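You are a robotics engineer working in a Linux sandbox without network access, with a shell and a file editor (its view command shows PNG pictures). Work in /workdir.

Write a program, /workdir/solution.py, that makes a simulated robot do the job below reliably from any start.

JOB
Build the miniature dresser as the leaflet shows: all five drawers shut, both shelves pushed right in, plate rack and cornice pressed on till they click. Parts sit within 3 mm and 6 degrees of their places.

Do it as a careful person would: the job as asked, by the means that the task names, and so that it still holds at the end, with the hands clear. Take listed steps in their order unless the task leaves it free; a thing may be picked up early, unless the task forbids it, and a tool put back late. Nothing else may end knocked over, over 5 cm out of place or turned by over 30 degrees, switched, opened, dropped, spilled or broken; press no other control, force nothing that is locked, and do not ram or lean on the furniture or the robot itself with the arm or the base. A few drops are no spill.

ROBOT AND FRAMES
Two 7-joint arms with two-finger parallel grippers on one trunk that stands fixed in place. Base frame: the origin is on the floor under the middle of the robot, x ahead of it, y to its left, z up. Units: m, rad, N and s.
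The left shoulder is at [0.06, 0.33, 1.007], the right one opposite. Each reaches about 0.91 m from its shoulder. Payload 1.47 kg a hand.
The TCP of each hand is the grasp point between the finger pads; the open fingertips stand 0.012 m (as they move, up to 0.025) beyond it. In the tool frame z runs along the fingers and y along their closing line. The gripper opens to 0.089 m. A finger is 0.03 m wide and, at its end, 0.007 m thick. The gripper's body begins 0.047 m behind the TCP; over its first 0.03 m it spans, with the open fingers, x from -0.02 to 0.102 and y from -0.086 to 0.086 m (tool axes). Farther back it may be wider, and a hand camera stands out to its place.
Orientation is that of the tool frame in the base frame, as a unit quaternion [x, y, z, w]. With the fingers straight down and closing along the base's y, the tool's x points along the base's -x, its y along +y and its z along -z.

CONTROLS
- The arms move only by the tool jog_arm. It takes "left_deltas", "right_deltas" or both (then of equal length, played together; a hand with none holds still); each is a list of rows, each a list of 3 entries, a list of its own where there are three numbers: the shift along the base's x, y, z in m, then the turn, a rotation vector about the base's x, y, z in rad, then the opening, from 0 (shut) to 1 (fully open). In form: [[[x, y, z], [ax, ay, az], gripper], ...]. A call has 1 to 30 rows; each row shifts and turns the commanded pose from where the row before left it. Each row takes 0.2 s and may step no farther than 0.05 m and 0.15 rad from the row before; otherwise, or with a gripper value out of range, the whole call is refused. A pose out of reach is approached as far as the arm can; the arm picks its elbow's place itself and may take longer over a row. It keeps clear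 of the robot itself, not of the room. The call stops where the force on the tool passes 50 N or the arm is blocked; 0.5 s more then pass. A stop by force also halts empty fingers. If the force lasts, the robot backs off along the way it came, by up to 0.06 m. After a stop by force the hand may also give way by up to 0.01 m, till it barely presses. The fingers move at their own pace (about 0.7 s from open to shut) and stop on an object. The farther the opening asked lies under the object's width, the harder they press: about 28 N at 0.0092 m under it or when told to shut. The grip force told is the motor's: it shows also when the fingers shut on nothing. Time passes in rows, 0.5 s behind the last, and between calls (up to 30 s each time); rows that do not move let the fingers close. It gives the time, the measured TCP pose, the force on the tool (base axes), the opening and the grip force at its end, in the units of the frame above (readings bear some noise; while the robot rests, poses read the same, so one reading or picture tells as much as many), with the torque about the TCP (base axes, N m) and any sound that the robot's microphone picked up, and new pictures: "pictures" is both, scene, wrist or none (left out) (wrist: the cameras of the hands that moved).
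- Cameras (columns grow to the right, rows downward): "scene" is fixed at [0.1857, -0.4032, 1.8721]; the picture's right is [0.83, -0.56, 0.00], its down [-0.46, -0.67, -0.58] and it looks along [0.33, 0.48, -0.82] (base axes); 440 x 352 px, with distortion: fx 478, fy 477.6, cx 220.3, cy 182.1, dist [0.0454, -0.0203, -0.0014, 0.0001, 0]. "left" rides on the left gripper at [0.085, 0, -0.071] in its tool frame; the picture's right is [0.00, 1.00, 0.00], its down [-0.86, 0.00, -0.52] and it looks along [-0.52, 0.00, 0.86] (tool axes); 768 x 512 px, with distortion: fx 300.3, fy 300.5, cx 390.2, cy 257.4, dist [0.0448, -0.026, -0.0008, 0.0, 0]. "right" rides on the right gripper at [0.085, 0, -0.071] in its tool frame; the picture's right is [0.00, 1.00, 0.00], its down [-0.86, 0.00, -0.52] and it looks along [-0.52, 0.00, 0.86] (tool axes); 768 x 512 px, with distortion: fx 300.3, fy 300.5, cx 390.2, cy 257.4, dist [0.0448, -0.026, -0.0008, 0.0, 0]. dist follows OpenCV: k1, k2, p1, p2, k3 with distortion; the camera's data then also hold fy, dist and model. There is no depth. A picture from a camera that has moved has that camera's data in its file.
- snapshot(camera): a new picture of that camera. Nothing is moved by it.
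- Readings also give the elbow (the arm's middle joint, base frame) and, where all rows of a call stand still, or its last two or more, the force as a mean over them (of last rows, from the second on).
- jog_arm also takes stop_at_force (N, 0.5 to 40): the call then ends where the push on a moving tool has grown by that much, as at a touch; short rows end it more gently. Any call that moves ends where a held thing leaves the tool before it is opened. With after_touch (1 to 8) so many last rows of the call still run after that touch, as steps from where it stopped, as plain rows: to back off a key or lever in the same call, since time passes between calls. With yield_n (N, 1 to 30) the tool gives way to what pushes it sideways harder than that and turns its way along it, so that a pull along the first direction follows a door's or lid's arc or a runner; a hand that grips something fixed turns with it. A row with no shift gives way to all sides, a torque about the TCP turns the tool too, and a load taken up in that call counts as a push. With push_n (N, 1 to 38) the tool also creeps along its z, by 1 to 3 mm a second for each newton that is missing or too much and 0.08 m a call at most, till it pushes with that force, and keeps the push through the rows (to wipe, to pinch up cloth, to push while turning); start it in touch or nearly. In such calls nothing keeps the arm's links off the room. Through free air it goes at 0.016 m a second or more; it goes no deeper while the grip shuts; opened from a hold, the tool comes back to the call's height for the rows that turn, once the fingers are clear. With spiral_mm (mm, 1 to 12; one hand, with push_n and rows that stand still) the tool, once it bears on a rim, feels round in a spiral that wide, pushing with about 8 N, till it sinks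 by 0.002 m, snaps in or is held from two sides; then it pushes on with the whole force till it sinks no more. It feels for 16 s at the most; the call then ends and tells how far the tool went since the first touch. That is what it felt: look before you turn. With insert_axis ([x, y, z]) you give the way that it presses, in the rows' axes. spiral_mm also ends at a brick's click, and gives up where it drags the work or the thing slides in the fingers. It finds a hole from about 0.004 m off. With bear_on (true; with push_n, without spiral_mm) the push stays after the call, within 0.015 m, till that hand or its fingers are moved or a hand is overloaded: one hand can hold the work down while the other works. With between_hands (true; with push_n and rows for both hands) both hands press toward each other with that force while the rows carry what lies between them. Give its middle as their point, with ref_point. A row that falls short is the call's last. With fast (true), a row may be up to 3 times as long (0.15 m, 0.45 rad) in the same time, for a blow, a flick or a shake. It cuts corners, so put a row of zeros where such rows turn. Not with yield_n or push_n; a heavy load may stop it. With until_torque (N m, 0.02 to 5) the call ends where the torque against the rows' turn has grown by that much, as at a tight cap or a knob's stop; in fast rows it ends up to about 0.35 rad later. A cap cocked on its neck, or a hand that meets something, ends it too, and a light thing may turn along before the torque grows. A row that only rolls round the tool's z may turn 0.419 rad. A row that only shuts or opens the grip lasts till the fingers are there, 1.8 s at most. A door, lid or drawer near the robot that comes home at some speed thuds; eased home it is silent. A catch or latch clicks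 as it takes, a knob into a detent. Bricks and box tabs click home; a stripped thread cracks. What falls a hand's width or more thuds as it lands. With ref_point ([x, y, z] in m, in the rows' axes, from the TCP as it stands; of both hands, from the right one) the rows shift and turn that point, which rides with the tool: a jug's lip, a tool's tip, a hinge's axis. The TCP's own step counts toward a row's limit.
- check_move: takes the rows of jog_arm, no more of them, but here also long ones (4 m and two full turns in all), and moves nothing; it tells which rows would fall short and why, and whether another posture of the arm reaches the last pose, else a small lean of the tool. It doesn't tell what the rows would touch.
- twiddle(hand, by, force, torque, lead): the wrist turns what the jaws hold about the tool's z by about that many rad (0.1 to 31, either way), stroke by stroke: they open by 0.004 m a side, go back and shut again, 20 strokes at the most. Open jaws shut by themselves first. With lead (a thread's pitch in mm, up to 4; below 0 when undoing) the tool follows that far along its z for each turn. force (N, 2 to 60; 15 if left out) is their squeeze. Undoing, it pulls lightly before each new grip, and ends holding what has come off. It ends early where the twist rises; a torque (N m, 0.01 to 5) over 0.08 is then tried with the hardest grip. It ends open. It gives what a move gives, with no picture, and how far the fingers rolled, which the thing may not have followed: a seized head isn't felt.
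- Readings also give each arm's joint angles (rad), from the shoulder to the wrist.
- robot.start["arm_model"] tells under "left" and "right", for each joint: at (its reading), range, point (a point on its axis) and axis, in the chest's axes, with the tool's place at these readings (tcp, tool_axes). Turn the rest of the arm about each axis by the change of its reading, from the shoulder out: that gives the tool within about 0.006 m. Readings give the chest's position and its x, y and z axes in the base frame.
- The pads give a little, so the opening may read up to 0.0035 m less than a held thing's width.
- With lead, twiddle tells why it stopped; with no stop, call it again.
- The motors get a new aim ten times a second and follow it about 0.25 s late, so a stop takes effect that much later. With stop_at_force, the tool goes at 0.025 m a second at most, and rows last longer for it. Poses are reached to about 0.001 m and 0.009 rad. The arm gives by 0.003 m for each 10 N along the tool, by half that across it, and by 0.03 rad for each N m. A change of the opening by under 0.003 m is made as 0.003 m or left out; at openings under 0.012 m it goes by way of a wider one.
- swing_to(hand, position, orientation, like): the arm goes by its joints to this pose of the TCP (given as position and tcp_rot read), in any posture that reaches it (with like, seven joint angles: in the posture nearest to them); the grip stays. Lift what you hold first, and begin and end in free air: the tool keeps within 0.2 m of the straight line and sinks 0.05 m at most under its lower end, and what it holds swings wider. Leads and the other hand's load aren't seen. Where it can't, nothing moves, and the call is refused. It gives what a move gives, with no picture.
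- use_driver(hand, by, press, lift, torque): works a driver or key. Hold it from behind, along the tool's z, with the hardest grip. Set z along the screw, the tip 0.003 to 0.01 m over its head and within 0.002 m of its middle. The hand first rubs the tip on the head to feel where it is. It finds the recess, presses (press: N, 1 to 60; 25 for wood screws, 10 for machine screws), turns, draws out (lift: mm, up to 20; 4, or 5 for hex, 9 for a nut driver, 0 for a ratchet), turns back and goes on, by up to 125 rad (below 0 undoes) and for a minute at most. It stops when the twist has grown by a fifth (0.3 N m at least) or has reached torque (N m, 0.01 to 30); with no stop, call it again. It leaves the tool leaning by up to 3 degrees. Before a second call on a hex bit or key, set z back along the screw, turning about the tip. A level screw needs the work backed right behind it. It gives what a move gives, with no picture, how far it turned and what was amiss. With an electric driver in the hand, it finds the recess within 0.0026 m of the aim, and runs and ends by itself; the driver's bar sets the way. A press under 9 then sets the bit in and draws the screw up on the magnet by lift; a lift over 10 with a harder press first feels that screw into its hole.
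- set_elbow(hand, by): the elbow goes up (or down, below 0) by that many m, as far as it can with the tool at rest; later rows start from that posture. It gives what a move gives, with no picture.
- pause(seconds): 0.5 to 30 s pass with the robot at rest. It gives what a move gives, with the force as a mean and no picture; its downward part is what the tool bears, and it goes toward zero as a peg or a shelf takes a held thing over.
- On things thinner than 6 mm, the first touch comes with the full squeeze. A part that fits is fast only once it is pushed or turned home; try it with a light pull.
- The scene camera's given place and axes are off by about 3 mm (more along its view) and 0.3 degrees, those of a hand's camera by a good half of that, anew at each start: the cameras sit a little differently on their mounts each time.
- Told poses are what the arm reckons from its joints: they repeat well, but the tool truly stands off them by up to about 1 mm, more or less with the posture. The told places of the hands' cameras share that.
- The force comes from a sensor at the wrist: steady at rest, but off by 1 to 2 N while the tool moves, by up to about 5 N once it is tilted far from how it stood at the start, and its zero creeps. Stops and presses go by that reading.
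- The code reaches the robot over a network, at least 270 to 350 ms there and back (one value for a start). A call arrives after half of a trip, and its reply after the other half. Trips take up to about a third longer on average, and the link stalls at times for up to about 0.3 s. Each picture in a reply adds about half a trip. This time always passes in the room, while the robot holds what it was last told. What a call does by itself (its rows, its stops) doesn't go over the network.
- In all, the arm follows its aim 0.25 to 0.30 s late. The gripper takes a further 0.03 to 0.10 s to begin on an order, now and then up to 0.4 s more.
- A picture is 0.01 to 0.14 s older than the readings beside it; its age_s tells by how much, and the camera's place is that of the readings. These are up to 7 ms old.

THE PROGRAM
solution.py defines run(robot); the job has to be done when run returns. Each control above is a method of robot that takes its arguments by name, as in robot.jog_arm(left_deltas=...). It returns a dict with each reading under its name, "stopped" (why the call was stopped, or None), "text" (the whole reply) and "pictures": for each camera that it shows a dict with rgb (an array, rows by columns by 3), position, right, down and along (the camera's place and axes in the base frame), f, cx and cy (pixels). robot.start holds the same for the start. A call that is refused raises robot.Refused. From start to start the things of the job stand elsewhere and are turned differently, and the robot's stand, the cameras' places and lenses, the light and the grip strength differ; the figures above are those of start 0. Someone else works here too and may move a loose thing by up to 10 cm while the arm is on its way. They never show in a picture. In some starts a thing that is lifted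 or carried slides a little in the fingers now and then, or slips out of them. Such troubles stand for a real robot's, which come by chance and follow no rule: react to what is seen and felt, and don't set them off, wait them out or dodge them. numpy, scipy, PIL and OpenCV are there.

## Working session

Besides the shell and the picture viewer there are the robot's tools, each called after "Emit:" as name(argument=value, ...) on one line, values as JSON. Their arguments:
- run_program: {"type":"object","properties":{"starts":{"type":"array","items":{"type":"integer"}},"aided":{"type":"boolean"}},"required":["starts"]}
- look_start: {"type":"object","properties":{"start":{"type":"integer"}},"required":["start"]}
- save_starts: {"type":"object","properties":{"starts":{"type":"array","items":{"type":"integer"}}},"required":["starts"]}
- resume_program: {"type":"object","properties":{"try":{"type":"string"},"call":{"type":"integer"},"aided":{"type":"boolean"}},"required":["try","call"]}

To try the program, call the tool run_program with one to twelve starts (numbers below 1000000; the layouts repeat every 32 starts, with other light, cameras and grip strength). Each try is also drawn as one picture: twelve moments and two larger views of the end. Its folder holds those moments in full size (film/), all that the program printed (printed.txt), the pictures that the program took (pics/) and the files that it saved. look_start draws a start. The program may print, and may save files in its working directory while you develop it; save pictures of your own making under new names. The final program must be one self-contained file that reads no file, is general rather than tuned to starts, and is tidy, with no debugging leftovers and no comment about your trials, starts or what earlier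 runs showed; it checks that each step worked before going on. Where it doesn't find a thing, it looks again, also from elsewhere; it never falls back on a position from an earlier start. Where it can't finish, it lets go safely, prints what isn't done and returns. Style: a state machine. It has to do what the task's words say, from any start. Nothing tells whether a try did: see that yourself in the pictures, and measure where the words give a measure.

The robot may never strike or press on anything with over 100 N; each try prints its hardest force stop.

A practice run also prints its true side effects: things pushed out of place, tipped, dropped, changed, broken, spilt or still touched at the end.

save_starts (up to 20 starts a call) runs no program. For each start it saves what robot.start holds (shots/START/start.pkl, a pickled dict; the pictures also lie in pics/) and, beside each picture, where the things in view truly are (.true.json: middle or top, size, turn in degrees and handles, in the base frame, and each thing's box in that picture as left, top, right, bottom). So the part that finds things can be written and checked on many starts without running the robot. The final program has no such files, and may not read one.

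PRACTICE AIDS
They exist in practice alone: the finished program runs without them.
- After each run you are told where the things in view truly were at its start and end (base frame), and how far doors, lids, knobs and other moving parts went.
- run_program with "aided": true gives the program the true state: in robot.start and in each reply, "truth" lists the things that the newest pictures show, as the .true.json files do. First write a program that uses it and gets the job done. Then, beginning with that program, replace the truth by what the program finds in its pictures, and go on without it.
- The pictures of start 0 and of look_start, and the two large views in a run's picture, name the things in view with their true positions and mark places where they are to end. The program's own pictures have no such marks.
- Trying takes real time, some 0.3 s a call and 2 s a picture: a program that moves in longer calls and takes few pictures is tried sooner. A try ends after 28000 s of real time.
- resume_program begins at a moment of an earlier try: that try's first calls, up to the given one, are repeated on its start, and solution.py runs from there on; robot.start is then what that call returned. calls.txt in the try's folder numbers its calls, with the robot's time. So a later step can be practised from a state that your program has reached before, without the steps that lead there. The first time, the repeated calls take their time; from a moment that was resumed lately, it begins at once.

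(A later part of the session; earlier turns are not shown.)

```bash
cd /workdir; cat src/75_see.py
```

```text
# ---------------------------------------------------------------- looking

SEEN, SURE, CERTAIN = 0.72, 0.95, 1.1
DECIDED = 120
# Where a survey looks, on the table from its front left corner, and with which heading in degrees.
SURVEY = [(0.16, -0.13, 25), (0.12, -0.27, -45), (0.14, -0.4, 30), (0.13, -0.57, -45),
          (0.13, -0.5, 55), (0.3, -0.64, 10), (0.14, -0.74, 20)]
WORK_AREA = np.array([(0, -0.98, 0), (0.5, 0, 0)])


def sights(azimuth, slope, distance, leeway=40):
    """Ways to look at something, costing more the further they are from the given one (degrees and m)."""
    return [((azimuth + aside) * DEG, (slope + steeper) * DEG, distance * longer, abs(aside) / 30 + abs(steeper) / 15 + 4 * (longer - 1))
            for aside in range(-leeway, leeway + 1, 20) for steeper in (-10, 0, 10, 20) for longer in (1, 1.15, 1.35)]


def lays(kind):
    """How a part may lie, in stages from the usual to the odd.

    Each comes with a rating that makes the stage needless, and with how many wrong places are worth trying.
    """
    def tilted(rest, angle, azimuth):
        T = turn(level(azimuth * DEG) * angle * DEG) @ rest
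        return moved(T, -EZ * apply(T, kind.corners)[:, 2].min())

    def raised(rests, *heights):
        return [moved(rest, EZ * (TABLE_TOP + height * MM)) for rest in rests for height in heights]
    yield np.inf, 5, raised(kind.rests[:1], *{SHELF: (0, 13), RACK: (0, 6)}.get(kind, (0,)))
    yield SURE, 5, raised(kind.rests[1:], 0, 4)
    yield SEEN + 0.06, 10, raised(kind.rests[:1], 4, 9, 13, 20, 26, 70) + raised(kind.rests[1:], 9, 13, 70)
    for angle in (20, 10, 30):
        yield SEEN + 0.06, 24, raised([tilted(rest, angle, azimuth) for rest in kind.rests for azimuth in range(0, 360, 45)], 2)


def assembled(fitted):
    """The base with the parts of some slots, each so far out."""
    return functools.reduce(lambda kind, slot: kind.joined(slot.kind, slot.out(fitted[slot])), fitted, BASE)


class Observer(Mover):
    """Finds the table and the parts, and keeps track of them.

    Fitted tells for each slot that has its part how far out that is. Done are the slots that have been checked.
    """

    def __init__(self, robot):
        super().__init__(robot)
        self.fitted, self.done, self.ghosts = {}, set(), []

    @property
    def dresser(self):
        return next((part for part in self.parts if part.plain is BASE), None)

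    def fit(self, slot, out):
        """Takes the part of a slot as riding with the base, so far out; with None, as not being there."""
        self.fitted[slot] = out
        if out is None:
            del self.fitted[slot]
        if self.dresser:
            self.dresser.kind = assembled(self.fitted)
            self.dresser.shape = self.dresser.kind.shape

    def lose(self, part):
        if part is self.dresser:
            self.done.clear()
        super().lose(part)

    def missing(self, kind):
        return KIT[kind] - sum(part.plain is kind for part in self.parts) - sum(slot.kind is kind for slot in self.fitted)

    def others(self, part):
        return [other for other in self.parts if other is not part]

    def snap(self, hand):
        view = self.rig.snap(hand)
        found = table_tint(view, self.bench.T)
        hand.tints += [] if found is None else [found]
        view.table = np.median(hand.tints or [(-0.3, 0.06)], 0)
        return view

    def look(self, points, ways, skip=()):
        """A picture of the points by the best placed empty hand, or None if none gets there."""
        def choose():
            found = (self.vantage(hand, np.array(points), ways, skip) for hand in self.hands if not self.load(hand))
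            return min(filter(None, found), key=lambda option: option.cost, default=None)
        option = self.arrive(choose)
        return option and self.snap(option.hand)

    def find_table(self, pictures):
        """Finds the table in one picture of each camera. Tells whether it did."""
        if not all([self.rig.calibrate(hand, pictures[hand.name]) for hand in self.hands]):
            return False
        views = [self.rig.view_of(pictures[hand.name], hand) for hand in self.hands] + [self.rig.view_of(pictures["scene"])]
        relief = Relief(views, (0.55, -0.3), (0.95, 0.1), 0.72, 4 * MM)
        score, T = relief.candidates(BENCH.shape, moved(BENCH.rests[0], EZ * (TABLE_TOP - 0.028)), np.arange(-6, 7) * 0.5 * DEG, 1)[0]
        bench = Thing(BENCH.shape, T)
        refine([bench], views, [spread((5, 5, 1), (0, 0, 0.4))], wobble=2 * MM, reaches=(5, 4, 3, 2))
        if score > 0.4:
            self.furnish(bench.T, bench.T @ LEAFLET_NEAR[0])
        return score > 0.4

    def find_leaflet(self, views):
        """The leaflet's pose. Its printed columns fit too, so it is sought from several places."""
        trials = [Part(LEAFLET, self.bench.T @ T) for T in LEAFLET_NEAR]
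        for trial in trials:
            for reach in (spread((30, 40, 0), (0, 0, 7)), spread((15, 18, 0), (0, 0, 2))):
                search(trial, views, reach, self.parts, 5000)
            refine([trial], views, [spread((5, 5, 0), (0, 0, 1))], self.parts, wobble=1 * MM)
        return max(trials, key=lambda trial: rating(trial, views, self.parts)).T

    def survey(self, aside):
        """Looks over the whole work area, with all headings turned aside by so many degrees."""
        self.unknown = Blocks.of((0, 450, -950, 0, 0, 115 if self.missing(RACK) else 72)).at(self.bench.T)
        self.unknown = sum((LEAFLET.blocks.at(self.bench.T @ T, 0.03) for T in LEAFLET_NEAR[1:3]), self.unknown)
        try:
            views = [self.look(apply(self.bench.T, [(x, y, 0.01)]), sights(azimuth + aside, 60, 0.29)) for x, y, azimuth in SURVEY]
        finally:
            self.unknown = Blocks()
        views = list(filter(None, views))
        if len(views) < 3:
            raise Trouble("the table can't be looked over")
        refine([self.bench], views, [spread((5, 5, 0.5), (0, 0, 0.4))], self.parts, wobble=1 * MM, reaches=(8, 5, 3, 2))
        self.furnish(self.bench.T, self.find_leaflet(views))
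        for view in views:
            self.notice(view)
        self.find(views, *apply(self.bench.T, WORK_AREA))
        self.gone.clear()

    def look_around(self, spot):
        """Looks for missing parts near where one was last."""
        spot = np.append(spot[:2], TABLE_TOP)
        self.unknown = Blocks([(pose(spot), (0.17, 0.17, 0.06), 0.0)])
        try:
            views = list(filter(None, [self.look([spot], sights(azimuth, 60, 0.27)) for azimuth in (40, -40)]))
        finally:
            self.unknown = Blocks()
        if views:
            self.find(views, spot - 0.17, spot + 0.17, 1 + len(views))

    def nearest(self, part, views, count=4):
        points = apply(part.T, part.shape.corners())
        merits = [view.shows(points).mean() ** 2 / np.linalg.norm(view.camera[:3, 3] - points.mean(0)) for view in views]
        return [views[i] for i in np.argsort(merits)[::-1][:count] if merits[i] > 0]

    def clashes(self, part, others, slack=3 * MM):
        """Whether a part would lie in another, in a fixture, in the air, off the table or where a closer look found nothing."""
        inside = apply(part.T, part.kind.balls[0])
        taken = sum((other.kind.bulk.at(self.where(other)) for other in others), self.fixtures)
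        borne = (taken + BENCH.blocks.at(self.bench.T)).distance(apply(part.T, part.shape.points)).min() < slack
        return ((taken.distance(inside).min(1) < -0.5 * MM).mean() > 0.2 or not borne or not self.over_table(inside.mean(0), 0)
                or any(kind is part.plain and near(T, part.T, 4, 6) for kind, T in self.ghosts))

    def find(self, views, low, high, stages=None):
        """Adds the missing parts that the views show between two corners."""
        relief, judged = Relief(views, low, high, 0.09), {kind: [] for kind in KIT}
        kinds = {kind: assembled(self.fitted) if kind is BASE else kind for kind in KIT}
        for stage in list(zip(*(lays(kind) for kind in kinds.values())))[:stages]:
            for plain, (enough, tries, rests) in zip(KIT, stage):
                best = self.best_apart(judged)
                own = [score for score, part in best if part.plain is plain]
                if len(own) < self.missing(plain) or min(own, default=np.inf) < enough:
                    sure = [part for score, part in best if score > SURE or part.shape.half[0] > kinds[plain].shape.half[0]]
                    judged[plain] += self.judge(relief, plain, kinds[plain], rests, tries, self.parts + sure)
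        found = [part for _, part in self.best_apart(judged)]
        self.parts += found
        for part in found:
            close = self.nearest(part, views)
            self.weigh_facing(part, close)
            refine([part], close, [lying(part, 1, 1)], self.others(part), wobble=0.7 * MM)
            self.settle(part)

    def judge(self, relief, plain, kind, rests, tries, known):
        """Fits the likeliest places of a kind of part, and rates each. A drawer's plain sides fit too easily, and count for less."""
        yaws = np.arange(0, 360, 3 if kind.shape.half[0] > 0.04 else 6) * DEG
        places = sorted((item for rest in rests for item in relief.candidates(kind.shape, rest, yaws, 8)), key=lambda item: -item[0])
        parts = (Part(kind, T) for score, T in places if score > 0.35)
        judged = []
        for part in itertools.islice((part for part in parts if not self.clashes(part, known, 7 * MM)), self.missing(plain) + tries):
            part.plain, close = plain, self.nearest(part, relief.views)
            if close:
                search(part, close, lying(part, 3, (5, 5, 3)), known, 600)
                if kind.shape.half[0] > 0.05:
                    slide(part, close, known)
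                pair = [part, part.at(part.T @ part.twin)]
                for one in pair:
                    refine([one], close, [lying(one, (3, 3, 2), (2, 2, 3))], known, wobble=0.7 * MM)
                handicap = 0.14 * (plain in DRAWERS and part.T[2, 2] < 0.7)
                judged.append(max(((rating(one, close, known) - handicap, one) for one in pair), key=lambda item: item[0]))
        return judged

    def best_apart(self, judged):
        """The best rated of the judged parts that can all be there together."""
        chosen = []
        for score, part in sorted(itertools.chain(*judged.values()), key=lambda item: -item[0]):
            wanted = sum(other.plain is part.plain for _, other in chosen) < self.missing(part.plain)
            if score > SEEN and wanted and not self.clashes(part, self.parts + [other for _, other in chosen]):
                chosen.append((score, part))
        return chosen

    def squared(self, part):
        """A part's pose when levelled on the bare table or, if held, squared with the pads; None if it is far from that."""
        if part.hand:
            closing = part.T[:3, np.abs(part.T[1, :3]).argmax()]
            square = turn(np.cross(closing * np.sign(closing[1]), EY)) @ part.T
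            return square if near(square, part.T, 5, 2.5) else None
        rest = max(part.kind.rests, key=lambda rest: rest[2, :3] @ part.T[2, :3])
        square = upright(*apply(part.T, part.shape.centre)[:2], self.bench.T[2, 3], heading((part.T @ inv(rest))[:, 0])) @ rest
        standing = part.plain is BASE and rest is part.kind.rests[0]
        if standing:
            square[:2, 3] = part.T[:2, 3]
        off = np.abs(apply(square, part.kind.corners) - apply(part.T, part.kind.corners))[:, 2].max()
        return square if off < (9 if standing else 3) * MM else None

    def settle(self, part):
        square = self.squared(part)
        part.T = part.T if square is None else square

    def leeway(self, part, mm, degrees):
        """The spreads of a part that may have slid and turned so far on the table or between the pads. The dresser may rock."""
        if self.squared(part) is None:
            return spread(mm, degrees)
        if part.hand:
            return lying(part, (mm, 0.7, mm), (0.15, degrees, 0.15))
        tilt = 0.7 if part.plain is BASE else 0.1
        return lying(part, (mm, mm, 1.0), (tilt, tilt, degrees))

    def weigh_facing(self, part, views):
        """Counts the views' votes on which way round a part is, and turns it if they tell against it."""
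        by_knob = part.kind in DRAWERS and part.twin[1, 1] < 0
        if by_knob or part.facing < 3 * DECIDED:
            votes = knob_votes if by_knob else facing_votes
            part.facing = min(3 * DECIDED, part.facing + sum(votes(part, part.twin, view, self.others(part)) for view in views))
        if part.facing < 0:
            part.T, part.facing = part.T @ part.twin, -part.facing

    def track(self, part, view, may_tilt=True):
        """Fits a known part to a view, searching ever wider as long as that rates clearly better. Tells whether it is there.

        A held part may also have swung round between the pads.
        """
        others, margin = self.others(part), 0.08 if part.hand else 0.03
        best, found, wide = SEEN - 0.05 - margin, None, self.leeway(part, 12, 12)
        stages = [(self.leeway(part, 1.5, 1), 0, 0), (self.leeway(part, 3.5, 3), 1200, 0), (wide, 4000, 0)]
        stages += [(spread(6, 8), 4000, 0)] * may_tilt + [(wide, 4000, swung) for swung in (20, -20, 40, -40, 60, -60) if part.hand]
        for reach, tries, swung in stages:
            if swung and best > SURE:
                break
            trial = part.at(turned_about(part.T, EZ * 0.01, EY * swung * DEG))
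            if tries or part.plain is BASE:
                self.settle(trial)
            if tries:
                search(trial, [view], reach, others, tries)
            if tries and part.plain in (SHELF, CORNICE):
                refine([trial], [view], [reach / 1.5], others, reaches=(3, 2))
                slide(trial, [view], others)
            refine([trial], [view], [reach / 1.5], others)
            score = rating(trial, [view], others)
            if score > best + margin:
                best, found = score, trial.T
            if best > CERTAIN + 0.05 * (not tries):
                break
        part.T = part.T if found is None else found
        return found is not None

    def tie(self, view, part):
        """Moves a view's camera, which may be off by a few mm, so that it shows a part where that is believed.

        Tells whether it then does.
        """
        seen, others = part.at(part.T), self.others(part)
        search(seen, [view], spread(4, 0.3), others, 2000)
        refine([seen], [view], [spread(3, 0.3)], others)
        shown = rating(seen, [view], others) > SEEN
        if shown:
            view.camera = part.pose_in(view) @ inv(seen.pose_in(view)) @ view.camera
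        return shown

    def notice(self, view, skip=()):
        """Forgets the lying parts that a view should show and doesn't."""
        for part in [part for part in self.parts if not part.hand and part not in skip]:
            votes = colour_votes(part, view, self.parts)
            in_sight = len(votes) > 300 and view.shows(apply(part.T, part.shape.corners())).mean() > 0.7
            if in_sight and votes.mean() < -0.45 and support(part, [view], self.parts, 2.0) < 0.35:
                self.lose(part)
```

```bash
cd /workdir; cat src/80_choose.py
```

```text
# ---------------------------------------------------------------- choosing grips and places

BACK, LIFT = 0.045, 0.04
WIDER = np.array([6, 10, 16]) * MM
# For each kind, how far out of its slot it is lined up, and how far out it may be let go (mm).
STAND_OFF = {WIDE: 50, SMALL: 50, SHELF: 32, RACK: 12, CORNICE: 12}
LET_GO = {WIDE: (12, 17, 21), SMALL: (12, 17, 21), SHELF: (0, 6), RACK: (0,), CORNICE: (0,)}
# The room that the dresser takes, with what the fingers need about it and in front of it.
ZONE = Blocks.of((-82, 82, -112, 42, 0, 60))
# Where the left hand easily gets at the dresser's front and the right hand at its side.
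HANDY = upright(0.61, 0.07, TABLE_TOP, -125 * DEG)


def by_cost(options):
    return sorted(options, key=lambda option: option.cost)


def changed(option, **changes):
    return SimpleNamespace(**{**vars(option), **changes})


def cheapest(options, key, count=1):
    """The options in the order of their costs, but only so many of those that have the same key."""
    met = collections.Counter()
    for option in by_cost(options):
        met[key(option)] += 1
        if met[key(option)] <= count:
            yield option


def hand_room(obstacles, tools, openings):
    """The gap between the obstacles and the hand, for each tool pose at its opening."""
    room, mm = np.zeros(len(tools)), np.rint(openings / MM).astype(int)
    for opening in np.unique(mm):
        centres, radii = hand_balls(opening)
        room[mm == opening] = obstacles.clearance(placed(tools[mm == opening], centres), radii, 0.008)
    return room


def with_room(options, others, own, least=1.6 * MM):
    """The options in which the closed hand clears the other things all the way, and the open hand the part too.

    Each gets the opening that leaves the most room, and costs the more the less room there is.
    """
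    if not options:
        return []
    tools, widths = np.array([option.tool for option in options]), np.array([option.width for option in options])
    room = hand_room(others, tools, widths)
    for end in (0, -1):
        kept = np.flatnonzero(room > least)
        carried = np.reshape([options[i].carried[end] for i in kept], (-1, 4, 4))
        room[kept] = np.minimum(room[kept], hand_room(others, carried, widths[kept]))
    kept = np.flatnonzero(room > least)
    opened = np.array([np.min([hand_room(others + own, tools[kept] @ shift(z=-back), widths[kept] + more)
                               for back in (0, 0.02, BACK)], 0) for more in WIDER])
    return [changed(options[i], opening=widths[i] + more, cost=options[i].cost + 400 * max(0, 0.006 - free))
            for i, more, free in zip(kept, WIDER[opened.argmax(0)], np.minimum(room[kept], opened.max(0))) if free > least]


def pick_at(grip, tool, width, carried, slant, cost, sink=0.0):
    """A pick: the fingers close on such a width at the tool's pose, or lower by sink, and then go through the carried poses."""
    return SimpleNamespace(grip=grip, tool=tool, width=width, carried=carried, slant=slant, cost=cost, sink=sink,
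                           tools=[tool @ shift(z=-BACK), tool, *carried])


def grazes(part, table):
    """Picks for a shelf that lies upside down. Its back edge is so low that the fingers close with their tips pressed on the table."""
    if part.kind is not SHELF or part.T[2, 2] > -0.85:
        return
    corners = apply(part.T, SHELF.corners)
    for along, side in itertools.product(np.arange(-3, 4) * 0.012, (1, -1)):
        R = axes(-EZ, unit(part.T[:3, 1] * (1, 1, 0)) * side)
        reach = corners @ R[:, 1]
        width = np.ptp(reach)
        spot = corners.mean(0) + R[:, 1] * (reach.min() + width / 2 - reach.mean()) + R[:, 0] * along
        tool = pose((*spot[:2], table + tip(width)), R)
        grip = SimpleNamespace(T=inv(part.T) @ tool, width=width, slant=(1, round(width / MM), 0.0, side), cost=20 * abs(along))
        yield pick_at(grip, moved(tool, EZ * 4 * MM), width, [moved(tool, EZ * LIFT)], grip.slant, grip.cost, 6.5 * MM)


def scoops(part):
    """Picks for a rack that lies on its face, whose back panel the hand can't take level because of the table.

    The fingers close slantwise over an edge of the panel. As they rise, the rack tips up about its far edge until it lies flat
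    between them. The steeper they come, the more they tend to push it away instead.
    """
    if part.kind is not RACK or part.T[2, 1] < 0.9:
        return
    for grip in (grip for grip in RACK.grips if grip.width < 4 * MM and abs(grip.T[2, 2]) > 0.3):
        inward = EZ * np.sign(grip.T[2, 2])
        near, far = (np.array([0, y, 48 + along * inward[2]]) * MM for y, along in ((12.5, -48), (-14, 48)))
        depth = ((apply(grip.T, [(x, 0, tip(grip.width)) for x in (-0.014, 0.014)]) - near) @ inward).max()
        axis = np.cross(EY, inward)

        def slanted(angle):
            width = (grip.width + depth * np.sin(angle)) / np.cos(angle)
            return turned_about(moved(grip.T, EY * (width - grip.width) / 2), near, axis * angle), width
        for angle, cost in zip(np.array([25, 35, 45, 53]) * DEG, (0.4, 0.7, 1.5, 5)) if 8 * MM < depth < 24 * MM else ():
            tool, width = slanted(angle)
            arc = [part.T @ turned_about(slanted(angle * (1 - share))[0], far, axis * angle * share) for share in (0.33, 0.67, 1)]
            yield pick_at(grip, part.T @ tool, width, [*arc, moved(arc[-1], EZ * LIFT)], (*grip.slant, angle), grip.cost + cost)


def leaning(azimuth, slant, roll):
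    """The axes of a tool that points down, leaning toward an azimuth, rolled from closing level (degrees)."""
    return (turn(EZ * azimuth * DEG) @ turn(EY * (180 - slant) * DEG) @ turn(EZ * roll * DEG))[:3, :3]


def fingertips(spot, R, way, width):
    """The tool pose, with these axes, in which the fingertips meet a face at a spot as they move along a way."""
    corners = box(-0.014, 0.014, -width / 2 - 0.006, width / 2 + 0.006, tip(width), tip(width)) @ R.T
    return pose(spot - corners[corners @ way > (corners @ way).max() - 0.5 * MM].mean(0), R)


def meetings(part, first, second, bench):
    """Poses of a part in which the left hand and the right one, at these grips, come from their own sides."""
    a, b = -first[:3, 2], -second[:3, 2]
    own = pose(R=axes(a + b + 1e-3 * first[:3, 0], a - b).T) @ pose(-part.shape.centre)
    spots = itertools.product(bench[0, 3] + np.array([0.1, 0.16]), (-0.15, -0.05, 0.05, 0.15, 0.25), TABLE_TOP + np.array([0.13, 0.19, 0.26]))
    turns = [turn(EZ * yaw * DEG) @ turn(EX * roll * DEG) @ turn(-EY * pitch * DEG)
             for yaw in (-35, 0, 35) for roll in (-35, 0, 35) for pitch in range(0, 360, 30)]
    return np.array([pose(spot) @ T @ own for spot in spots for T in turns])


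class Chooser(Observer):
    """Chooses where things go, and by which hand and grip.

    An aim holds the poses through which a part goes to where it is let go. A pick and a drop are a grip with the
    tool's poses for taking the part and for following an aim.
    """

    def __init__(self, robot):
        super().__init__(robot)
        self.keep_clear, self.crowded, self.bad_sites = Blocks(), None, []

    def escapes(self, part):
        """A few of the shortest level shifts that bring a part out from under the leaflet without its meeting anything else."""
        leaflet, (centres, radii) = LEAFLET.blocks.at(self.leaflet.T), part.kind.balls
        others = self.fixtures + self.blocks_of([part])

        def room(obstacles, shifts):
            return obstacles.clearance(apply(part.T, centres) + np.array(shifts)[:, None], radii).min()

        def frees(by):
            return room(leaflet, by + np.outer(np.arange(1, 7) * 0.02, EZ)) > 5 * MM and room(others, np.linspace(0, by, 8) + EZ * 2 * MM) > least
        least = min(3 * MM, room(others, [EZ * 2 * MM]) - 0.5 * MM)
        if frees(np.zeros(3)):
            return []
        found = (next(filter(frees, np.outer(np.arange(1, 11) * 0.01, level(azimuth * DEG))), None) for azimuth in range(0, 360, 30))
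        return sorted((by for by in found if by is not None), key=lambda by: np.linalg.norm(by) + by[0] / 2)[:3]

    def picks(self, part, skip=()):
        options = [pick_at(grip, tool, grip.width, [moved(tool, EZ * LIFT)], grip.slant, grip.cost + 0.5 * (1 + tool[2, 2]))
                   for grip in part.kind.grips for tool in [part.T @ grip.T] if tool[2, 2] < 0.1]
        options += [*scoops(part), *grazes(part, self.bench.T[2, 3])]
        options = [pick_at(o.grip, o.tool, o.width, [moved(T, by + EZ * MM) for T in (o.tool, *o.carried)], o.slant, o.cost, o.sink)
                   for by in self.escapes(part) for o in options] or options
        options = with_room(options, self.room + self.blocks_of([part, *skip]), part.kind.blocks.at(part.T))
        return [changed(option, cost=option.cost + 1.5 * part.failed_grips.count(option.slant)) for option in options]

    def drops(self, part, aims, grips, least=1.6 * MM):
        found, others = [], self.room + self.blocks_of([part])
        for number, aim in enumerate(aims):
            options = []
            for grip in grips:
                tools = [T @ grip.T for T in aim.poses]
                if tools[-1][2, 2] < 0.2 and aim.dislike(grip.T) < np.inf:
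                    options.append(SimpleNamespace(grip=grip, aim=aim, tool=tools[-1], width=grip.width, carried=tools[:-1],
                                                   slant=(grip.slant, number), cost=aim.cost + aim.dislike(grip.T),
                                                   tools=[*tools, tools[-1] @ shift(z=-BACK)]))
            found += with_room(options, others, part.kind.blocks.at(aim.poses[-1]), least)
        return list(cheapest(found, lambda drop: id(drop.grip)))

    def reachable(self, hand, options, skip):
        """The options that an arm can follow, with its strain added to their costs. Of many options, one of each slant is tried."""
        planner, key = self.planner(hand, skip=skip), id if len(options) < 200 else lambda option: option.slant
        strain = {key(option): planner.postures(option.tools)[2].min(initial=np.inf) for option in cheapest(options, key)}
        return [changed(option, hand=hand, cost=option.cost + strain[key(option)]) for option in options if strain[key(option)] < np.inf]

    def with_way(self, option, part):
        """The option with the arm's way through it, or None."""
        way = self.planner(option.hand, skip=[part]).best(option.tools)
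        return way and changed(option, way=way, cost=option.cost + 0.3 * way.cost)

    def holds(self, part, skip=()):
        """The picks that are within reach; for a part that is held, the one that it is held by."""
        if part.hand:
            grip = SimpleNamespace(T=inv(part.T), width=part.pinched, slant=None, cost=0.0)
            return [SimpleNamespace(grip=grip, hand=self.holder(part), slant=None, cost=0.0, opening=part.pinched + WIDER[1])]
        picks = self.picks(part, skip)
        return [pick for hand in self.hands for pick in self.reachable(hand, picks, [part, *skip])]

    def direct(self, part, holds, aims):
        """The best move of a part to one of the aims by one hand, or None."""
        moves = []
        for hand in self.hands:
            own = {id(hold.grip): hold for hold in cheapest((hold for hold in holds if hold.hand is hand), lambda hold: id(hold.grip))}
            drops = self.drops(part, aims, [hold.grip for hold in own.values()], (0.4 if part.hand else 1.6) * MM)
            awkward = 1.5 * (hand is self.rig.right and part.kind in DRAWERS and aims[0].slot is not None)
            moves += [SimpleNamespace(pick=own[id(drop.grip)], drop=drop, meeting=None, cost=own[id(drop.grip)].cost + drop.cost + awkward)
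                      for drop in self.reachable(hand, drops, [part])]
        tried = (self.worked_out(part, move) for move in cheapest(moves, lambda move: (move.pick.hand, move.pick.slant)))
        return min(itertools.islice(filter(None, tried), 5), key=lambda move: move.cost, default=None)

    def worked_out(self, part, move):
        """The move with the arms' ways, or None."""
        pick, drop = move.pick if part.hand else self.with_way(move.pick, part), self.with_way(move.drop, part)
        return pick and drop and changed(move, pick=pick, drop=drop, cost=move.cost + pick.cost - move.pick.cost + drop.cost - move.drop.cost)

    def relayed(self, part, holds, aims):
        """The best move of a part to one of the aims in which one hand gives it to the other, or None."""
        def place(option):
            return (option.slant, *np.rint(option.grip.T[:3, 3] / 0.015))

        drops, moves = self.drops(part, aims, part.kind.grips), []
        for giver in self.hands:
            gives = list(cheapest((hold for hold in holds if hold.hand is giver), place))
            takes = list(cheapest(self.reachable(self.rig.other(giver), drops, [part]), place)) if gives else []
            if takes:
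                moves += self.pairs(part, gives, takes)
        for move in itertools.islice(cheapest(moves, lambda move: (move.pick.slant, move.drop.grip.slant)), 20):
            move = self.worked_out(part, move)
            meeting = move and self.meeting(part, move)
            if meeting:
                return changed(move, meeting=meeting)
        return None

    def pairs(self, part, gives, takes):
        """Moves made of a pick and a drop whose hands fit on the part together."""
        A, B = (np.array([option.grip.T for option in side]) for side in (gives, takes))
        tips, bodies = (np.linalg.norm(placed(A, [EZ * z]) - placed(B, [EZ * z])[:, 0], axis=2) for z in (0.01, -0.12))
        cost = np.add.outer([give.cost for give in gives], [take.cost + take.grip.cost for take in takes]) + 20 * np.maximum(0, 0.2 - bodies)
        cost[(tips < 0.25 * part.shape.half.max() + 0.015) | (bodies < 0.13)] = np.inf
        moves = []
        for i in np.argsort(cost.min(1))[:60]:
            give = gives[i]
            giver = sum((hand_shape(width).at(A[i] @ shift(z=-back), 1 * MM) for width, back in (
                (give.grip.width, 0), (give.grip.width + WIDER[1], 0), (give.grip.width + WIDER[1], BACK))), Blocks())
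            options = [SimpleNamespace(drop=takes[j], pick=give, tool=B[j], width=takes[j].grip.width, carried=[B[j]], cost=cost[i, j])
                       for j in np.argsort(cost[i])[:200 if len(gives) < 5 else 25] if cost[i, j] < np.inf]
            moves += with_room(options, giver, part.kind.blocks)
        return moves

    def meeting(self, part, move):
        """The ways of the giving and the taking arm to where they meet, or None."""
        (giver, give), (taker, take) = sides = [(option.hand, option.grip) for option in (move.pick, move.drop)]
        poses = meetings(part, *(grip.T for _, grip in sorted(sides, key=lambda side: side[0].name)), self.bench.T)
        cost = 8 * (poses[:, 2, 3] - TABLE_TOP) + 0.5 * (1 - poses[:, 2, 2])
        for hand, grip in sides:
            tools = poses @ grip.T
            arm = tools[:, :3, 3] - 0.27 * tools[:, :3, 2] - hand.arm.shoulder
            length = np.linalg.norm(arm, axis=1)
            cost += ((length - 0.5) / 0.12) ** 2 + 1 - (arm * tools[:, :3, 2]).sum(1) / length + 3 * np.maximum(0, tools[:, 2, 2])
        poses, obstacles, found = poses[np.argsort(cost)[:400]], self.room + self.blocks_of([part]), []
        for (centres, radii), T in ((part.kind.balls, np.eye(4)), *((hand_balls(round(grip.width / MM) + 10), grip.T @ shift(z=-back))
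                                                                  for _, grip in sides for back in (0, BACK))):
            poses = poses[obstacles.clearance(placed(poses @ T, centres), radii, 0.03) > 0.022]
        for T in poses[:60]:
            first = self.planner(giver, skip=[part], mate=Blocks()).best([T @ give.T, T @ give.T @ shift(z=-BACK)])
            mate = first and giver.blocks(first.first) + giver.blocks(first.last)
            second = first and self.planner(taker, skip=[part], mate=mate).best([T @ take.T @ shift(z=-BACK), T @ take.T], move.drop.way.first)
            if second:
                found.append(SimpleNamespace(giving=first, taking=second, cost=first.cost + second.cost + 8 * T[2, 3]))
            if len(found) == 8:
                break
        return min(found, key=lambda meeting: meeting.cost, default=None)

    def slot_aims(self, slot):
        """What is pressed on is best held from above at its middle. What slides in has to have the camera in front of it."""
        def dislike(grip):
            if slot.pressed:
                return 1 + grip[2, 2] + 20 * abs(grip[0, 3])
            return 3 * max(0, 0.4 - grip[1, 2]) if apply(grip, MOUNT[:3, 3])[1] < -0.015 else np.inf

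        start = STAND_OFF[slot.kind] * MM
        hover = moved(slot.out(start + 0.02), EZ * (0.0 if slot.kind is SHELF else 0.02))
        return [SimpleNamespace(poses=[self.dresser.T @ T for T in (hover, slot.out(start), slot.out(left * MM))],
                                slot=slot, left=left * MM, cost=left / 12, dislike=dislike) for left in LET_GO[slot.kind]]

    def table_aim(self, T, cost=0.0):
        return SimpleNamespace(poses=[moved(T, EZ * LIFT), T], slot=None, cost=cost, dislike=lambda grip: 0.0)

    def spot_aims(self, part, site, rests=None):
        """Aims at free places on the table. The first ones leave the part turned most nearly as it is needed."""
        rests = rests or part.kind.rests[1 if part.kind is RACK else 0:]
        grid = list(itertools.product(np.arange(0.08, 0.28, 0.035), np.arange(-0.55, -0.07, 0.035)))
        points = part.shape.centre + part.shape.half * np.array(list(itertools.product((-1, 0, 1), repeat=3)))
        taken = self.fixtures + self.blocks_of([part]) + self.keep_clear + (Blocks() if part is self.dresser else ZONE.at(site))
        aims = []
        for rest, yaw in itertools.product(rests, np.arange(-90, 270, 45) * DEG):
            poses = np.array([self.bench.T @ upright(x, y, 0, yaw) @ rest for x, y in grid])
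            spots = placed(poses, points)
            room = np.where(self.over_table(spots, 0.025).all(1), taken.clearance(spots, np.zeros(len(points)), 0.07), 0)
            cost = (40 * (0.07 - room) + 4 * np.linalg.norm(poses[:, :2, 3] - HANDY[:2, 3], axis=1) + 0.5 * gap(poses[0], site)[1]
                    + 3 * (1 - rest[2, 2]) + 2 * rest[2, 1])
            for T in part.old_places:
                cost += 6 * (np.linalg.norm(poses[:, :3, 3] - T[:3, 3], axis=1) < 0.04) * (gap(poses[0], T)[1] < 25 * DEG)
            aims += [self.table_aim(poses[i], cost[i]) for i in np.argsort(cost)[:2] if room[i] > 0.018]
        return by_cost(aims)

    def dump(self, part):
        """The way to bring a held part down to a free place with the tool upright, however the part then lies; or None."""
        hand, hanging = self.holder(part), pose(R=leaning(0, 0, 0)) @ part.T
        rest = moved(hanging, EZ * (2 * MM - min(apply(hanging, part.kind.corners)[:, 2].min(), -tip(0) - 2 * MM)))
        others, planner = self.fixtures + self.blocks_of([part]), self.planner(hand)
        paths = (np.array(aim.poses) @ inv(part.T) for aim in self.spot_aims(part, HANDY, [rest]))
        free = (tools for tools in paths if hand_room(others, tools, np.full(2, part.pinched + WIDER[1])).min() > 5 * MM)
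        return next(filter(None, map(planner.best, free)), None)

    def blockers(self, zone):
        """The loose parts that lie in a zone."""
        return [part for part in self.others(self.dresser) if not part.hand
                and zone.distance(apply(part.T, part.kind.balls[0])).min(initial=1) < 4 * MM]

    def clear_way_to(self, part):
        """Marks the room that a hand needs to take a part, so that its neighbours get moved out of it."""
        holds = by_cost(self.holds(part, self.others(part)))[:300]
        part.tries += 1
        if not holds or part.tries > 2:
            self.keep_clear = Blocks()
            self.lose(part)
            raise Trouble(f"no hand can take the {part.kind.name}")
        crowding = hand_room(self.blocks_of([part]), np.array([pick.tool for pick in holds]), np.array([pick.opening for pick in holds]))
        pick = holds[np.argmin([pick.cost for pick in holds] - 100 * crowding)]
        self.keep_clear, self.crowded = sum((hand_shape(pick.opening).at(T, 0.008) for T in pick.tools), Blocks()), part

    def stands(self):
        return not self.dresser.hand and self.dresser.T[2, 2] > 0.998 and abs(self.dresser.T[2, 3] - self.bench.T[2, 3]) < 4 * MM

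    def site(self):
        """The best pose for the dresser; its own one if that is good enough."""
        dresser, standing = self.dresser, self.stands()
        poses = [upright(x, y, self.bench.T[2, 3], yaw) for x in np.arange(0.56, 0.7, 0.015) for y in np.arange(0.0, 0.3, 0.02)
                 for yaw in np.arange(-145, -104, 10) * DEG]
        poses = np.array(poses + [dresser.T] * bool(standing))
        away = inv(HANDY) @ poses
        cost = (np.hypot(away[:, 0, 3], away[:, 1, 3]) / 0.045) ** 2 + (np.arctan2(away[:, 1, 0], away[:, 0, 0]) / (12 * DEG)) ** 2
        cost[-1] -= standing * (2 + 3 * len(self.fitted))
        inside = np.array(list(itertools.product(np.linspace(-0.075, 0.075, 7), np.linspace(-0.105, 0.035, 7), [0.012])))
        spots = placed(poses, inside)
        cost += 100 * (self.fixtures.clearance(spots, np.zeros(len(inside))) < 0.004)
        cost += 100 * (self.keep_clear.clearance(placed(poses, dresser.kind.balls[0][::4]), dresser.kind.balls[1][::4]) < 0.008)
        cost += 100 * ~self.over_table(placed(poses, [(-0.045, -0.075, 0), (0.045, -0.075, 0)]), 0).all(1)
        for T in self.bad_sites:
            cost += 30 * (np.linalg.norm(poses[:, :3, 3] - T[:3, 3], axis=1) < 0.03)
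        for part in self.others(dresser):
            if not part.hand:
                room = part.kind.bulk.at(part.T).clearance(spots, np.zeros(len(inside)), 0.1)
                cost += (10 if part.kind is RACK else 3) * ((room < 0.012) + np.maximum(0, 1 - room / (0.1 if part.kind is RACK else 0.04)) / 2)
        return poses[cost.argmin()]

    def misfit(self, part, slot):
        """How far out of a slot a part is, how far aside from its way, and by what angle it is turned."""
        T = inv(self.dresser.T) @ self.where(part)
        off = apply(T, slot.nose) - apply(slot.seat, slot.nose)
        left = -off @ slot.way
        return left.max(), np.linalg.norm(off + np.outer(left, slot.way), axis=1).max(), gap(T, slot.seat)[1]

    def best_touch(self, hands, options, way, run_up, mate=None):
        """The best way to bring the fingertips along a way to a spot, or None.

        An option is a cost, the spot, the tool's axes and its opening, all in the dresser's frame.
        """
        frame, found = self.dresser.T, []
        offsets = [EZ * up - way * back for up, back in ((0.01, run_up + 0.025), (0, run_up + 0.008), (0, 0))]
        touches = [SimpleNamespace(tools=[frame @ moved(T, by) for by in offsets], frame=frame, opening=width, cost=cost, slant=R.tobytes())
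                   for cost, spot, R, width in options for T in [fingertips(spot, R, way, width)]]
        tools, openings = np.array([touch.tools for touch in touches]), np.array([touch.opening for touch in touches])
        for hand in hands:
            planner = self.planner(hand, mate=mate)
            room = np.min([hand_room(planner.obstacles, tools[:, i], openings) + allowed for i, allowed in enumerate((0, 0, 0.004))], 0)
            free = (changed(touch, cost=touch.cost + 150 * max(0, 0.008 - gap)) for touch, gap in zip(touches, room) if gap > 1 * MM)
            ways = ((touch, planner.best(touch.tools)) for touch in cheapest(free, lambda touch: touch.slant, 2))
            found += itertools.islice((changed(touch, hand=hand, way=way, cost=touch.cost + 0.5 * way.cost) for touch, way in ways if way), 10)
        return min(found, key=lambda touch: touch.cost, default=None)

    def push(self, slot, hands):
        """The best way to push a drawer or a shelf home with the fingertips, or None."""
        top, out = slot.kind.shape.high[2], self.fitted[slot]
        options = [(abs(slant - 45) / 10, apply(slot.seat, (0, 0, min(0.6 * top, top - 7 * MM))), leaning(90, slant, roll), 0.014)
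                   for slant in (30, 45, 60, 75) for roll in (0, 180)]
        self.fit(slot, None)
        push = self.best_touch(hands, options, slot.way, max(0, out))
        self.fit(slot, out)
        return push

    def on_top(self, hands, middle=0.0, mate=None, gripping=True):
        """The best way to grip the top of the rack or the cornice from front and back, or to set the fingertips on it; or None."""
        top = max(self.fitted, key=lambda slot: slot.seat[2, 3] + slot.kind.shape.high[2])
        bounds, depth = top.kind.shape, 0.012 * gripping
        width = 2 * bounds.half[1] if gripping else None
        spot = apply(top.out(self.fitted[top]), (0, bounds.centre[1] * gripping, bounds.high[2] - depth))
        options = [(slant / 40 + 30 * abs(x - middle), spot + EX * x, leaning(azimuth, slant, roll), width + WIDER[2] if width else 0.018)
                   for azimuth in (0, 180) for slant in (0, 15, 30, 45) for roll in (0, 180)
                   for x in ((-0.04, -0.02, 0, 0.02, 0.04) if gripping else (0,))]
        touch = self.best_touch(hands, options, -EZ, depth, mate)
        return touch and changed(touch, width=width)

    def taken_by(self, option):
        """The room that an arm takes along a drop or a push."""
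        hand, way = option.hand, option.way
        return sum((hand_shape(option.opening).at(T) for T in option.tools), hand.blocks(way.first) + hand.blocks(way.last))

    def brace(self, slot, work):
        """The best way for one hand to hold the dresser while the other does a drop or a push at a slot; or None.

        On the bare base the shut fingers bear. Once the rack is on, they grip the top.
        """
        hands, middle, mate = [self.rig.other(work.hand)], slot.seat[0, 3], self.taken_by(work).at(np.eye(4), 3 * MM)
        if any(other.pressed for other in self.fitted):
            return self.on_top(hands, middle, mate)
        options = [(slant / 40 + 20 * abs(x - middle), np.array([x, 0.004, BASE.shape.high[2]]), leaning(azimuth, slant, roll), 0.0)
                   for azimuth in range(-30, 211, 30) for slant in (20, 35, 50, 62) for roll in (0, 90, 180, 270)
                   for x in (-0.04, -0.02, 0, 0.02, 0.04)]
        brace = self.best_touch(hands, options, -EZ, 0, mate)
        return brace and changed(brace, width=None)
```

```bash
cd /workdir; cat src/85_handle.py
```

```text
# ---------------------------------------------------------------- handling parts

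GUARD, BEAR, PRESS, FIRM_PRESS = 14, 9, 26, 35
# How far the arm gives for each newton, and how much of that it gives outward when it presses down.
GIVE, OUTWARD = 0.55 * MM, 0.3
# How far aside of its way a part is led in at each attempt. A drawer also goes in a little high, to clear the rail under it.
ATTEMPTS, OVER_RAIL = np.array([0, 0, 0.8, -0.8]) * MM, 1.1 * MM


class Handler(Chooser):
    """Carries out the chosen moves, and checks each by sight and by feel.

    A step that finds things lying otherwise than believed does nothing more and returns False, to be chosen anew.
    """

    def __init__(self, robot):
        super().__init__(robot)
        self.ways_out, self.bearing, self.clicked = {}, {}, set()

    def enter(self, hand, T, way_out):
        """Moves gently into a tight place, and notes the way out of it and the opening for that."""
        self.ways_out[hand] = way_out, hand.asked
        self.jog(hand, [T], 0.005, stop_at_force=GUARD)

    def relax(self, hand):
        """Takes the strain off an arm that presses on something."""
        for _ in range(2):
            if not near(hand.aim, hand.T, 1.5, 1):
                self.jog(hand, [hand.T], 0.006)

    def leave(self, hand):
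        self.bearing.pop(hand, None)
        if hand in self.ways_out:
            self.relax(hand)
            way_out, opening = self.ways_out.pop(hand)
            if opening > hand.asked and not self.load(hand):
                self.rig.grip(hand, opening)
            self.jog(hand, way_out, 0.008)

    def close(self, hand, least, most, name):
        """Closes the fingers, which must then hold something of such a width."""
        self.rig.grip(hand, 0)
        if not max(least - 3 * MM, least / 2) < hand.width < most + 3 * MM:
            raise Trouble(f"the {hand.name} hand didn't get hold of the {name}")

    def let_go(self, hand, part, opening):
        self.relax(hand)
        part.T, part.hand, part.tries = self.where(part), None, 0
        self.ways_out[hand] = [hand.T @ shift(z=-BACK)], opening
        self.leave(hand)

    def bear(self, hand, force):
        """Presses down step by step, keeping the tool over its spot, until it reads this force or something clicks."""
        spot, clicks = hand.T[:3, 3], self.rig.clicks
        down = OUTWARD * unit((hand.arm.shoulder - spot) * (1, 1, 0)) - EZ
        for _ in range(8):
            missing, aside = force - hand.force[2], (spot - hand.T[:3, 3]) * (1, 1, 0)
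            if (missing < 2 and np.linalg.norm(aside) < 1.2 * MM) or spot[2] - hand.T[2, 3] > 0.014 or self.rig.clicks > clicks:
                break
            self.jog(hand, [moved(hand.aim, aside + down * GIVE * min(missing, 11))], 0.003)

    def keep_down(self):
        """Has a hand that holds the dresser bear on it; any stop of the other hand takes its push off."""
        for hand, force in self.bearing.items():
            self.bear(hand, force)

    def refresh(self, part, view):
        """Fits a lying part and its neighbours to a view. Tells whether the part is nearly as it was believed."""
        believed = part.T
        self.notice(view, [part])
        if not self.track(part, view):
            self.ghosts.append((part.plain, part.T))
            self.lose(part)
            raise Trouble(f"the {part.kind.name} isn't where it was")
        self.weigh_facing(part, [view])
        self.settle(part)
        for other in self.others(part):
            close = not other.hand and other.kind.bulk.at(other.T).distance(apply(part.T, part.shape.corners())).min() < 0.05
            if close and view.shows(apply(other.T, other.shape.corners()), [part]).mean() > 0.6 and self.track(other, view):
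                self.settle(other)
        return near(believed, part.T, 6, 6)

    def inspect(self, part, view):
        """Fits a held part to a view. Tells whether it is nearly as it was believed."""
        believed = part.T
        self.notice(view)
        if not self.track(part, view):
            raise Trouble(f"the {part.kind.name} doesn't show in the {part.hand} hand")
        self.weigh_facing(part, [view])
        return near(believed, part.T, 4, 5)

    def study(self, part):
        """Takes a close, low look at a lying part, from one end or the other."""
        side = heading(part.T[:, 1] + part.T[:, 2]) / DEG + (30, 150, -60)[part.looks % 3]
        part.looks += 1
        distance = 0.14 + part.shape.half.max()
        view = self.look(apply(part.T, part.shape.corners()), sights(side, 30, distance) + sights(side + 180, 30, distance), [part])
        if view:
            self.refresh(part, view)

    def take(self, part, pick):
        """Grips a lying part and lifts it."""
        hand, believed = pick.hand, part.T
        self.begin(hand, pick.way, pick.opening)
        if not self.refresh(part, self.snap(hand)):
            return False
        if part.facing < DECIDED and part.looks < 3:
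            self.study(part)
            return False
        approach, tool, *carried = (part.T @ inv(believed) @ T for T in pick.tools)
        others = self.room + self.blocks_of([part])
        part.failed_grips.append(pick.slant)
        if hand_room(others, np.array([tool, tool, blend(approach, tool, 0.5)]), np.array([pick.width, pick.opening, pick.opening])).min() < 0.3 * MM:
            return False
        self.jog(hand, [approach, blend(approach, tool, 0.4)], 0.01)
        self.enter(hand, moved(tool, -EZ * pick.sink), [approach])
        self.close(hand, pick.grip.width, pick.width, part.kind.name)
        part.old_places.append(part.T)
        part.T, part.hand, part.pinched, part.tries = inv(pick.grip.T), hand.name, pick.grip.width, 0
        self.ways_out[hand] = carried[-1:], pick.opening
        self.jog(hand, carried, 0.006)
        del self.ways_out[hand]
        self.rig.grip(hand, 0)
        self.check(hand)
        self.inspect(part, self.snap(hand))
        part.failed_grips.pop()
        return True

    def hand_over(self, part, move):
        giver, taker, meeting = move.pick.hand, move.drop.hand, move.meeting
        self.travel(giver, meeting.giving)
        believed = part.T
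        if not self.inspect(part, self.snap(giver)):
            return False
        self.begin(taker, meeting.taking, move.opening)
        self.check(giver)
        self.inspect(part, self.snap(taker))
        if not near(believed, part.T, 7, 7):
            return False
        tool = self.where(part) @ move.drop.grip.T
        self.jog(taker, [tool @ shift(z=-BACK), tool @ shift(z=-0.6 * BACK)], 0.01)
        self.enter(taker, tool, [tool @ shift(z=-BACK)])
        self.close(taker, move.width, move.width, part.kind.name)
        del self.ways_out[taker]
        self.ways_out[giver] = [giver.T @ shift(z=-BACK)], part.pinched + WIDER[1]
        part.T, part.hand, part.pinched = inv(move.drop.grip.T), taker.name, move.width
        self.leave(giver)
        self.check(taker)
        self.inspect(part, self.snap(taker))
        return True

    def set_down(self, part, drop):
        hand, (hover, T) = drop.hand, drop.aim.poses
        self.travel(hand, drop.way)
        if not self.inspect(part, self.snap(hand)) or self.gone:
            return False
        self.jog(hand, [hover @ inv(part.T), moved(T, EZ * 0.012) @ inv(part.T)], 0.01)
        self.enter(hand, moved(T, -EZ * 0.7 * MM) @ inv(part.T), [hover @ inv(part.T)])
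        self.let_go(hand, part, drop.opening)
        self.refresh(part, self.snap(hand))
        return True

    def put_down(self, part):
        """Lets go of a held part just over the table, however it then lies."""
        hand, way = self.holder(part), self.dump(part)
        if way:
            with contextlib.suppress(Blocked):
                self.travel(hand, way)
        lowest = min(apply(self.where(part), part.kind.corners)[:, 2].min(), hand.T[2, 3] - tip(0) - 2 * MM)
        self.touch(hand, moved(hand.T, EZ * (self.bench.T[2, 3] + 1 * MM - lowest)), 6, 0.005)
        self.let_go(hand, part, part.pinched + WIDER[1])
        self.lose(part)

    def slot_sights(self, slot, sides=(-40, 40), slope=25):
        ahead = heading(self.dresser.T[:, 1]) / DEG
        return [sight for side in sides for sight in sights(ahead + side, slope, 0.16 + slot.kind.shape.half[0], 20)]

    def watch(self, hand, part, drop):
        """Brings a hand to where it sees a part go into its slot. Tells whether it did."""
        slot = drop.aim.slot
        points = np.vstack([apply(self.dresser.T @ slot.out(out), slot.nose) for out in (STAND_OFF[slot.kind] * MM, slot.free + 2 * MM)])
        return bool(self.arrive(lambda: self.vantage(hand, points, self.slot_sights(slot), [part], self.taken_by(drop),
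                                                     hand_shape(drop.width).at(drop.tools[1]))))

    def spot_dresser(self, view):
        if not self.dresser or not self.track(self.dresser, view, may_tilt=False):
            if self.dresser:
                self.lose(self.dresser)
            raise Trouble("the dresser isn't where it was")

    def close_in(self, touch):
        """Brings the fingertips to just before a spot on the dresser. Gives the tool's pose at that spot."""
        self.spot_dresser(self.snap(touch.hand))
        if not near(touch.frame, self.dresser.T, 9, 5):
            self.settle(self.dresser)
            raise Trouble("the dresser has moved")
        hover, start, end = (self.dresser.T @ inv(touch.frame) @ T for T in touch.tools)
        self.enter(touch.hand, start, [start, hover])
        return end

    def lay_on(self, touch):
        """Brings a hand onto the dresser's top, and grips that if the touch has a width."""
        self.jog(touch.hand, [self.close_in(touch)], 0.004, stop_at_force=GUARD)
        if touch.width:
            self.close(touch.hand, touch.width, touch.width, "dresser")

    def hold_down(self, slot, work):
        """Has the other hand hold the dresser, so that it neither slides nor tips. Tells whether it does."""
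        brace = self.arrive(lambda: self.brace(slot, work))
        if brace:
            self.lay_on(brace)
            self.bearing[brace.hand] = brace.hand.force[2] + (BEAR / 2 if brace.width else BEAR)
            self.keep_down()
        return bool(brace)

    def measure(self, part, watcher=None):
        """Fits a held part and the dresser together in new pictures.

        A part that is pressed on hides the dresser from its own hand's camera, and a shelf is half hidden from the watcher's.
        So the watcher's view is tied to the other by the one that both show well.
        """
        hand, dresser = self.holder(part), self.dresser
        views = [self.snap(hand)]
        self.check(hand)
        self.inspect(part, views[0])
        view = watcher and self.snap(watcher)
        if view and part.kind in (RACK, CORNICE) and self.tie(view, part):
            self.spot_dresser(view)
            views.append(view)
        else:
            self.spot_dresser(views[0])
            if view and self.tie(view, dresser) and self.track(part, view):
                views.append(view)
        self.weigh_facing(part, views[1:])
        refine([part, dresser], views, [self.leeway(part, 1.5, 1.5), self.leeway(dresser, 1, 1)], self.parts, wobble=0.6 * MM)

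    def tool_for(self, part, slot, out, aside=0.0):
        """The tool's pose that puts a held part so far out of its slot, and so far over or behind its way."""
        return self.dresser.T @ moved(slot.out(out), np.cross(EX, slot.way) * aside) @ inv(part.T)

    def line_up(self, part, slot, watcher):
        for _ in range(5):
            T = self.tool_for(part, slot, STAND_OFF[slot.kind] * MM)
            if not near(T, self.holder(part).T, 60, 12):
                break
            self.jog(self.holder(part), [T], 0.006)
            self.measure(part, watcher)
            _, aside, angle = self.misfit(part, slot)
            if aside < 1.5 * MM and angle < 1.2 * DEG:
                return
        raise Trouble(f"the {slot.name} can't be lined up")

    def lead_in(self, part, drop, watcher, aside):
        """Leads a part that is lined up into its slot. Tells whether it went in; if not, it is drawn back."""
        hand, slot = drop.hand, drop.aim.slot
        self.ways_out[hand] = [self.tool_for(part, slot, STAND_OFF[slot.kind] * MM)], drop.opening
        self.jog(hand, [self.tool_for(part, slot, slot.free + 3 * MM, aside)], 0.003)
        self.touch(hand, self.tool_for(part, slot, slot.free - 5 * MM, aside), 10 if self.bearing else 6)
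        self.keep_down()
        self.measure(part, watcher)
        out, off, angle = self.misfit(part, slot)
        went_in = out < slot.free - 2.5 * MM and off < 3 * MM and angle < 5 * DEG
        if went_in and not slot.pressed:
            if self.touch(hand, moved(hand.aim, self.dresser.T[:3, :3] @ slot.way * (out - drop.aim.left)), GUARD, 0.003):
                self.keep_down()
                self.measure(part, watcher)
                went_in = self.misfit(part, slot)[0] < drop.aim.left + 7 * MM
        if not went_in:
            self.leave(hand)
        return went_in

    def mount(self, part, drop):
        """Brings a held part into its slot and lets it go, while the other hand holds the dresser or watches."""
        hand, slot, helper = drop.hand, drop.aim.slot, self.rig.other(drop.hand)
        self.travel(hand, drop.way)
        drop.way = self.planner(hand, skip=[part]).best(drop.tools, hand.q) or drop.way
        watcher = helper if slot.pressed and self.watch(helper, part, drop) else None
        self.measure(part, watcher)
        if self.gone or not near(self.tool_for(part, slot, STAND_OFF[slot.kind] * MM), drop.tools[1], 8, 5):
            return False
        if not slot.pressed and self.hold_down(slot, drop):
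            watcher = helper if slot.kind is SHELF else None
        elif not slot.pressed and self.watch(helper, part, drop):
            watcher = helper
        clicks = self.rig.clicks
        for aside in ATTEMPTS + OVER_RAIL * (part.kind in DRAWERS):
            self.line_up(part, slot, watcher)
            try:
                if self.lead_in(part, drop, watcher, aside):
                    break
            except Trouble:
                if part not in self.parts:
                    self.fit(slot, slot.free / 2)
                raise
        else:
            part.facing = 0
            raise Trouble(f"the {slot.name} doesn't go in")
        if slot.pressed:
            self.press(hand, slot, PRESS, clicks)
        self.parts.remove(part)
        self.fit(slot, drop.aim.left)
        self.let_go(hand, part, drop.opening)
        self.leave(helper)
        self.settle(self.dresser)
        return True

    def press(self, hand, slot, force, clicks):
        """Presses a part on until there have been more than so many clicks, with this force at most."""
        if self.rig.clicks == clicks:
            self.bear(hand, hand.force[2] + force)
        if self.rig.clicks > clicks:
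            self.clicked.add(slot)

    def press_again(self, slot):
        """Presses with the fingertips on top, where they can't slide down as a grip may."""
        touch = self.arrive(lambda: self.on_top(self.hands, gripping=False))
        if not touch:
            raise Trouble(f"the {slot.name} can't be reached for a press")
        clicks = self.rig.clicks
        self.lay_on(touch)
        self.press(touch.hand, slot, FIRM_PRESS, clicks)
        self.leave(touch.hand)

    def push_home(self, slot, braced):
        push = self.arrive(lambda: self.push(slot, self.hands))
        if not push:
            raise Trouble(f"the {slot.name} can't be reached for a push")
        if braced:
            self.hold_down(slot, push)
        self.touch(push.hand, moved(self.close_in(push), self.dresser.T[:3, :3] @ slot.way * (2 + 2 * braced) * MM), GUARD, 0.003)
        self.fit(slot, 0.0)
        self.leave(push.hand)
        self.leave(self.rig.other(push.hand))

    def gauge(self, slot, view):
        """How far out of its slot a view shows a part, or None if it doesn't show there."""
        rest = Part(assembled({other: out for other, out in self.fitted.items() if other is not slot}), self.dresser.T)
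        others, outs = [rest, *self.others(self.dresser)], np.arange(-1 * MM, slot.free, 1.5 * MM)
        trials = [Part(slot.kind, rest.T @ slot.out(out)) for out in outs]
        part = trials[np.argmax([support(trial, [view], others, 1.5) for trial in trials] - np.abs(outs - self.fitted[slot]))]
        play = spread(np.where(slot.way != 0, 2, 0.3), (0.5, 1, 0.3) if slot.pressed else (0.5, 0.3, 1))
        refine([part, rest], [view], [play, self.leeway(self.dresser, 1, 1)], others)
        votes = colour_votes(part, view, others)
        if rating(part, [view], others) < SEEN or votes.sum() < 0:
            return None
        return ((apply(slot.seat, slot.nose) - apply(inv(rest.T) @ part.T, slot.nose)) @ slot.way).max()

    def view_slot(self, slot, sides):
        """A picture of a slot; of the cornice a level one, as it hides its seam from above."""
        ways = self.slot_sights(slot, sides, 0 if slot.kind is CORNICE else 25)
        view = self.look(apply(self.dresser.T @ slot.seat, slot.kind.shape.corners()), ways, [self.dresser])
        if not view:
            raise Trouble(f"the {slot.name} can't be looked at")
        self.notice(view, [self.dresser])
        self.spot_dresser(view)
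        return view
```

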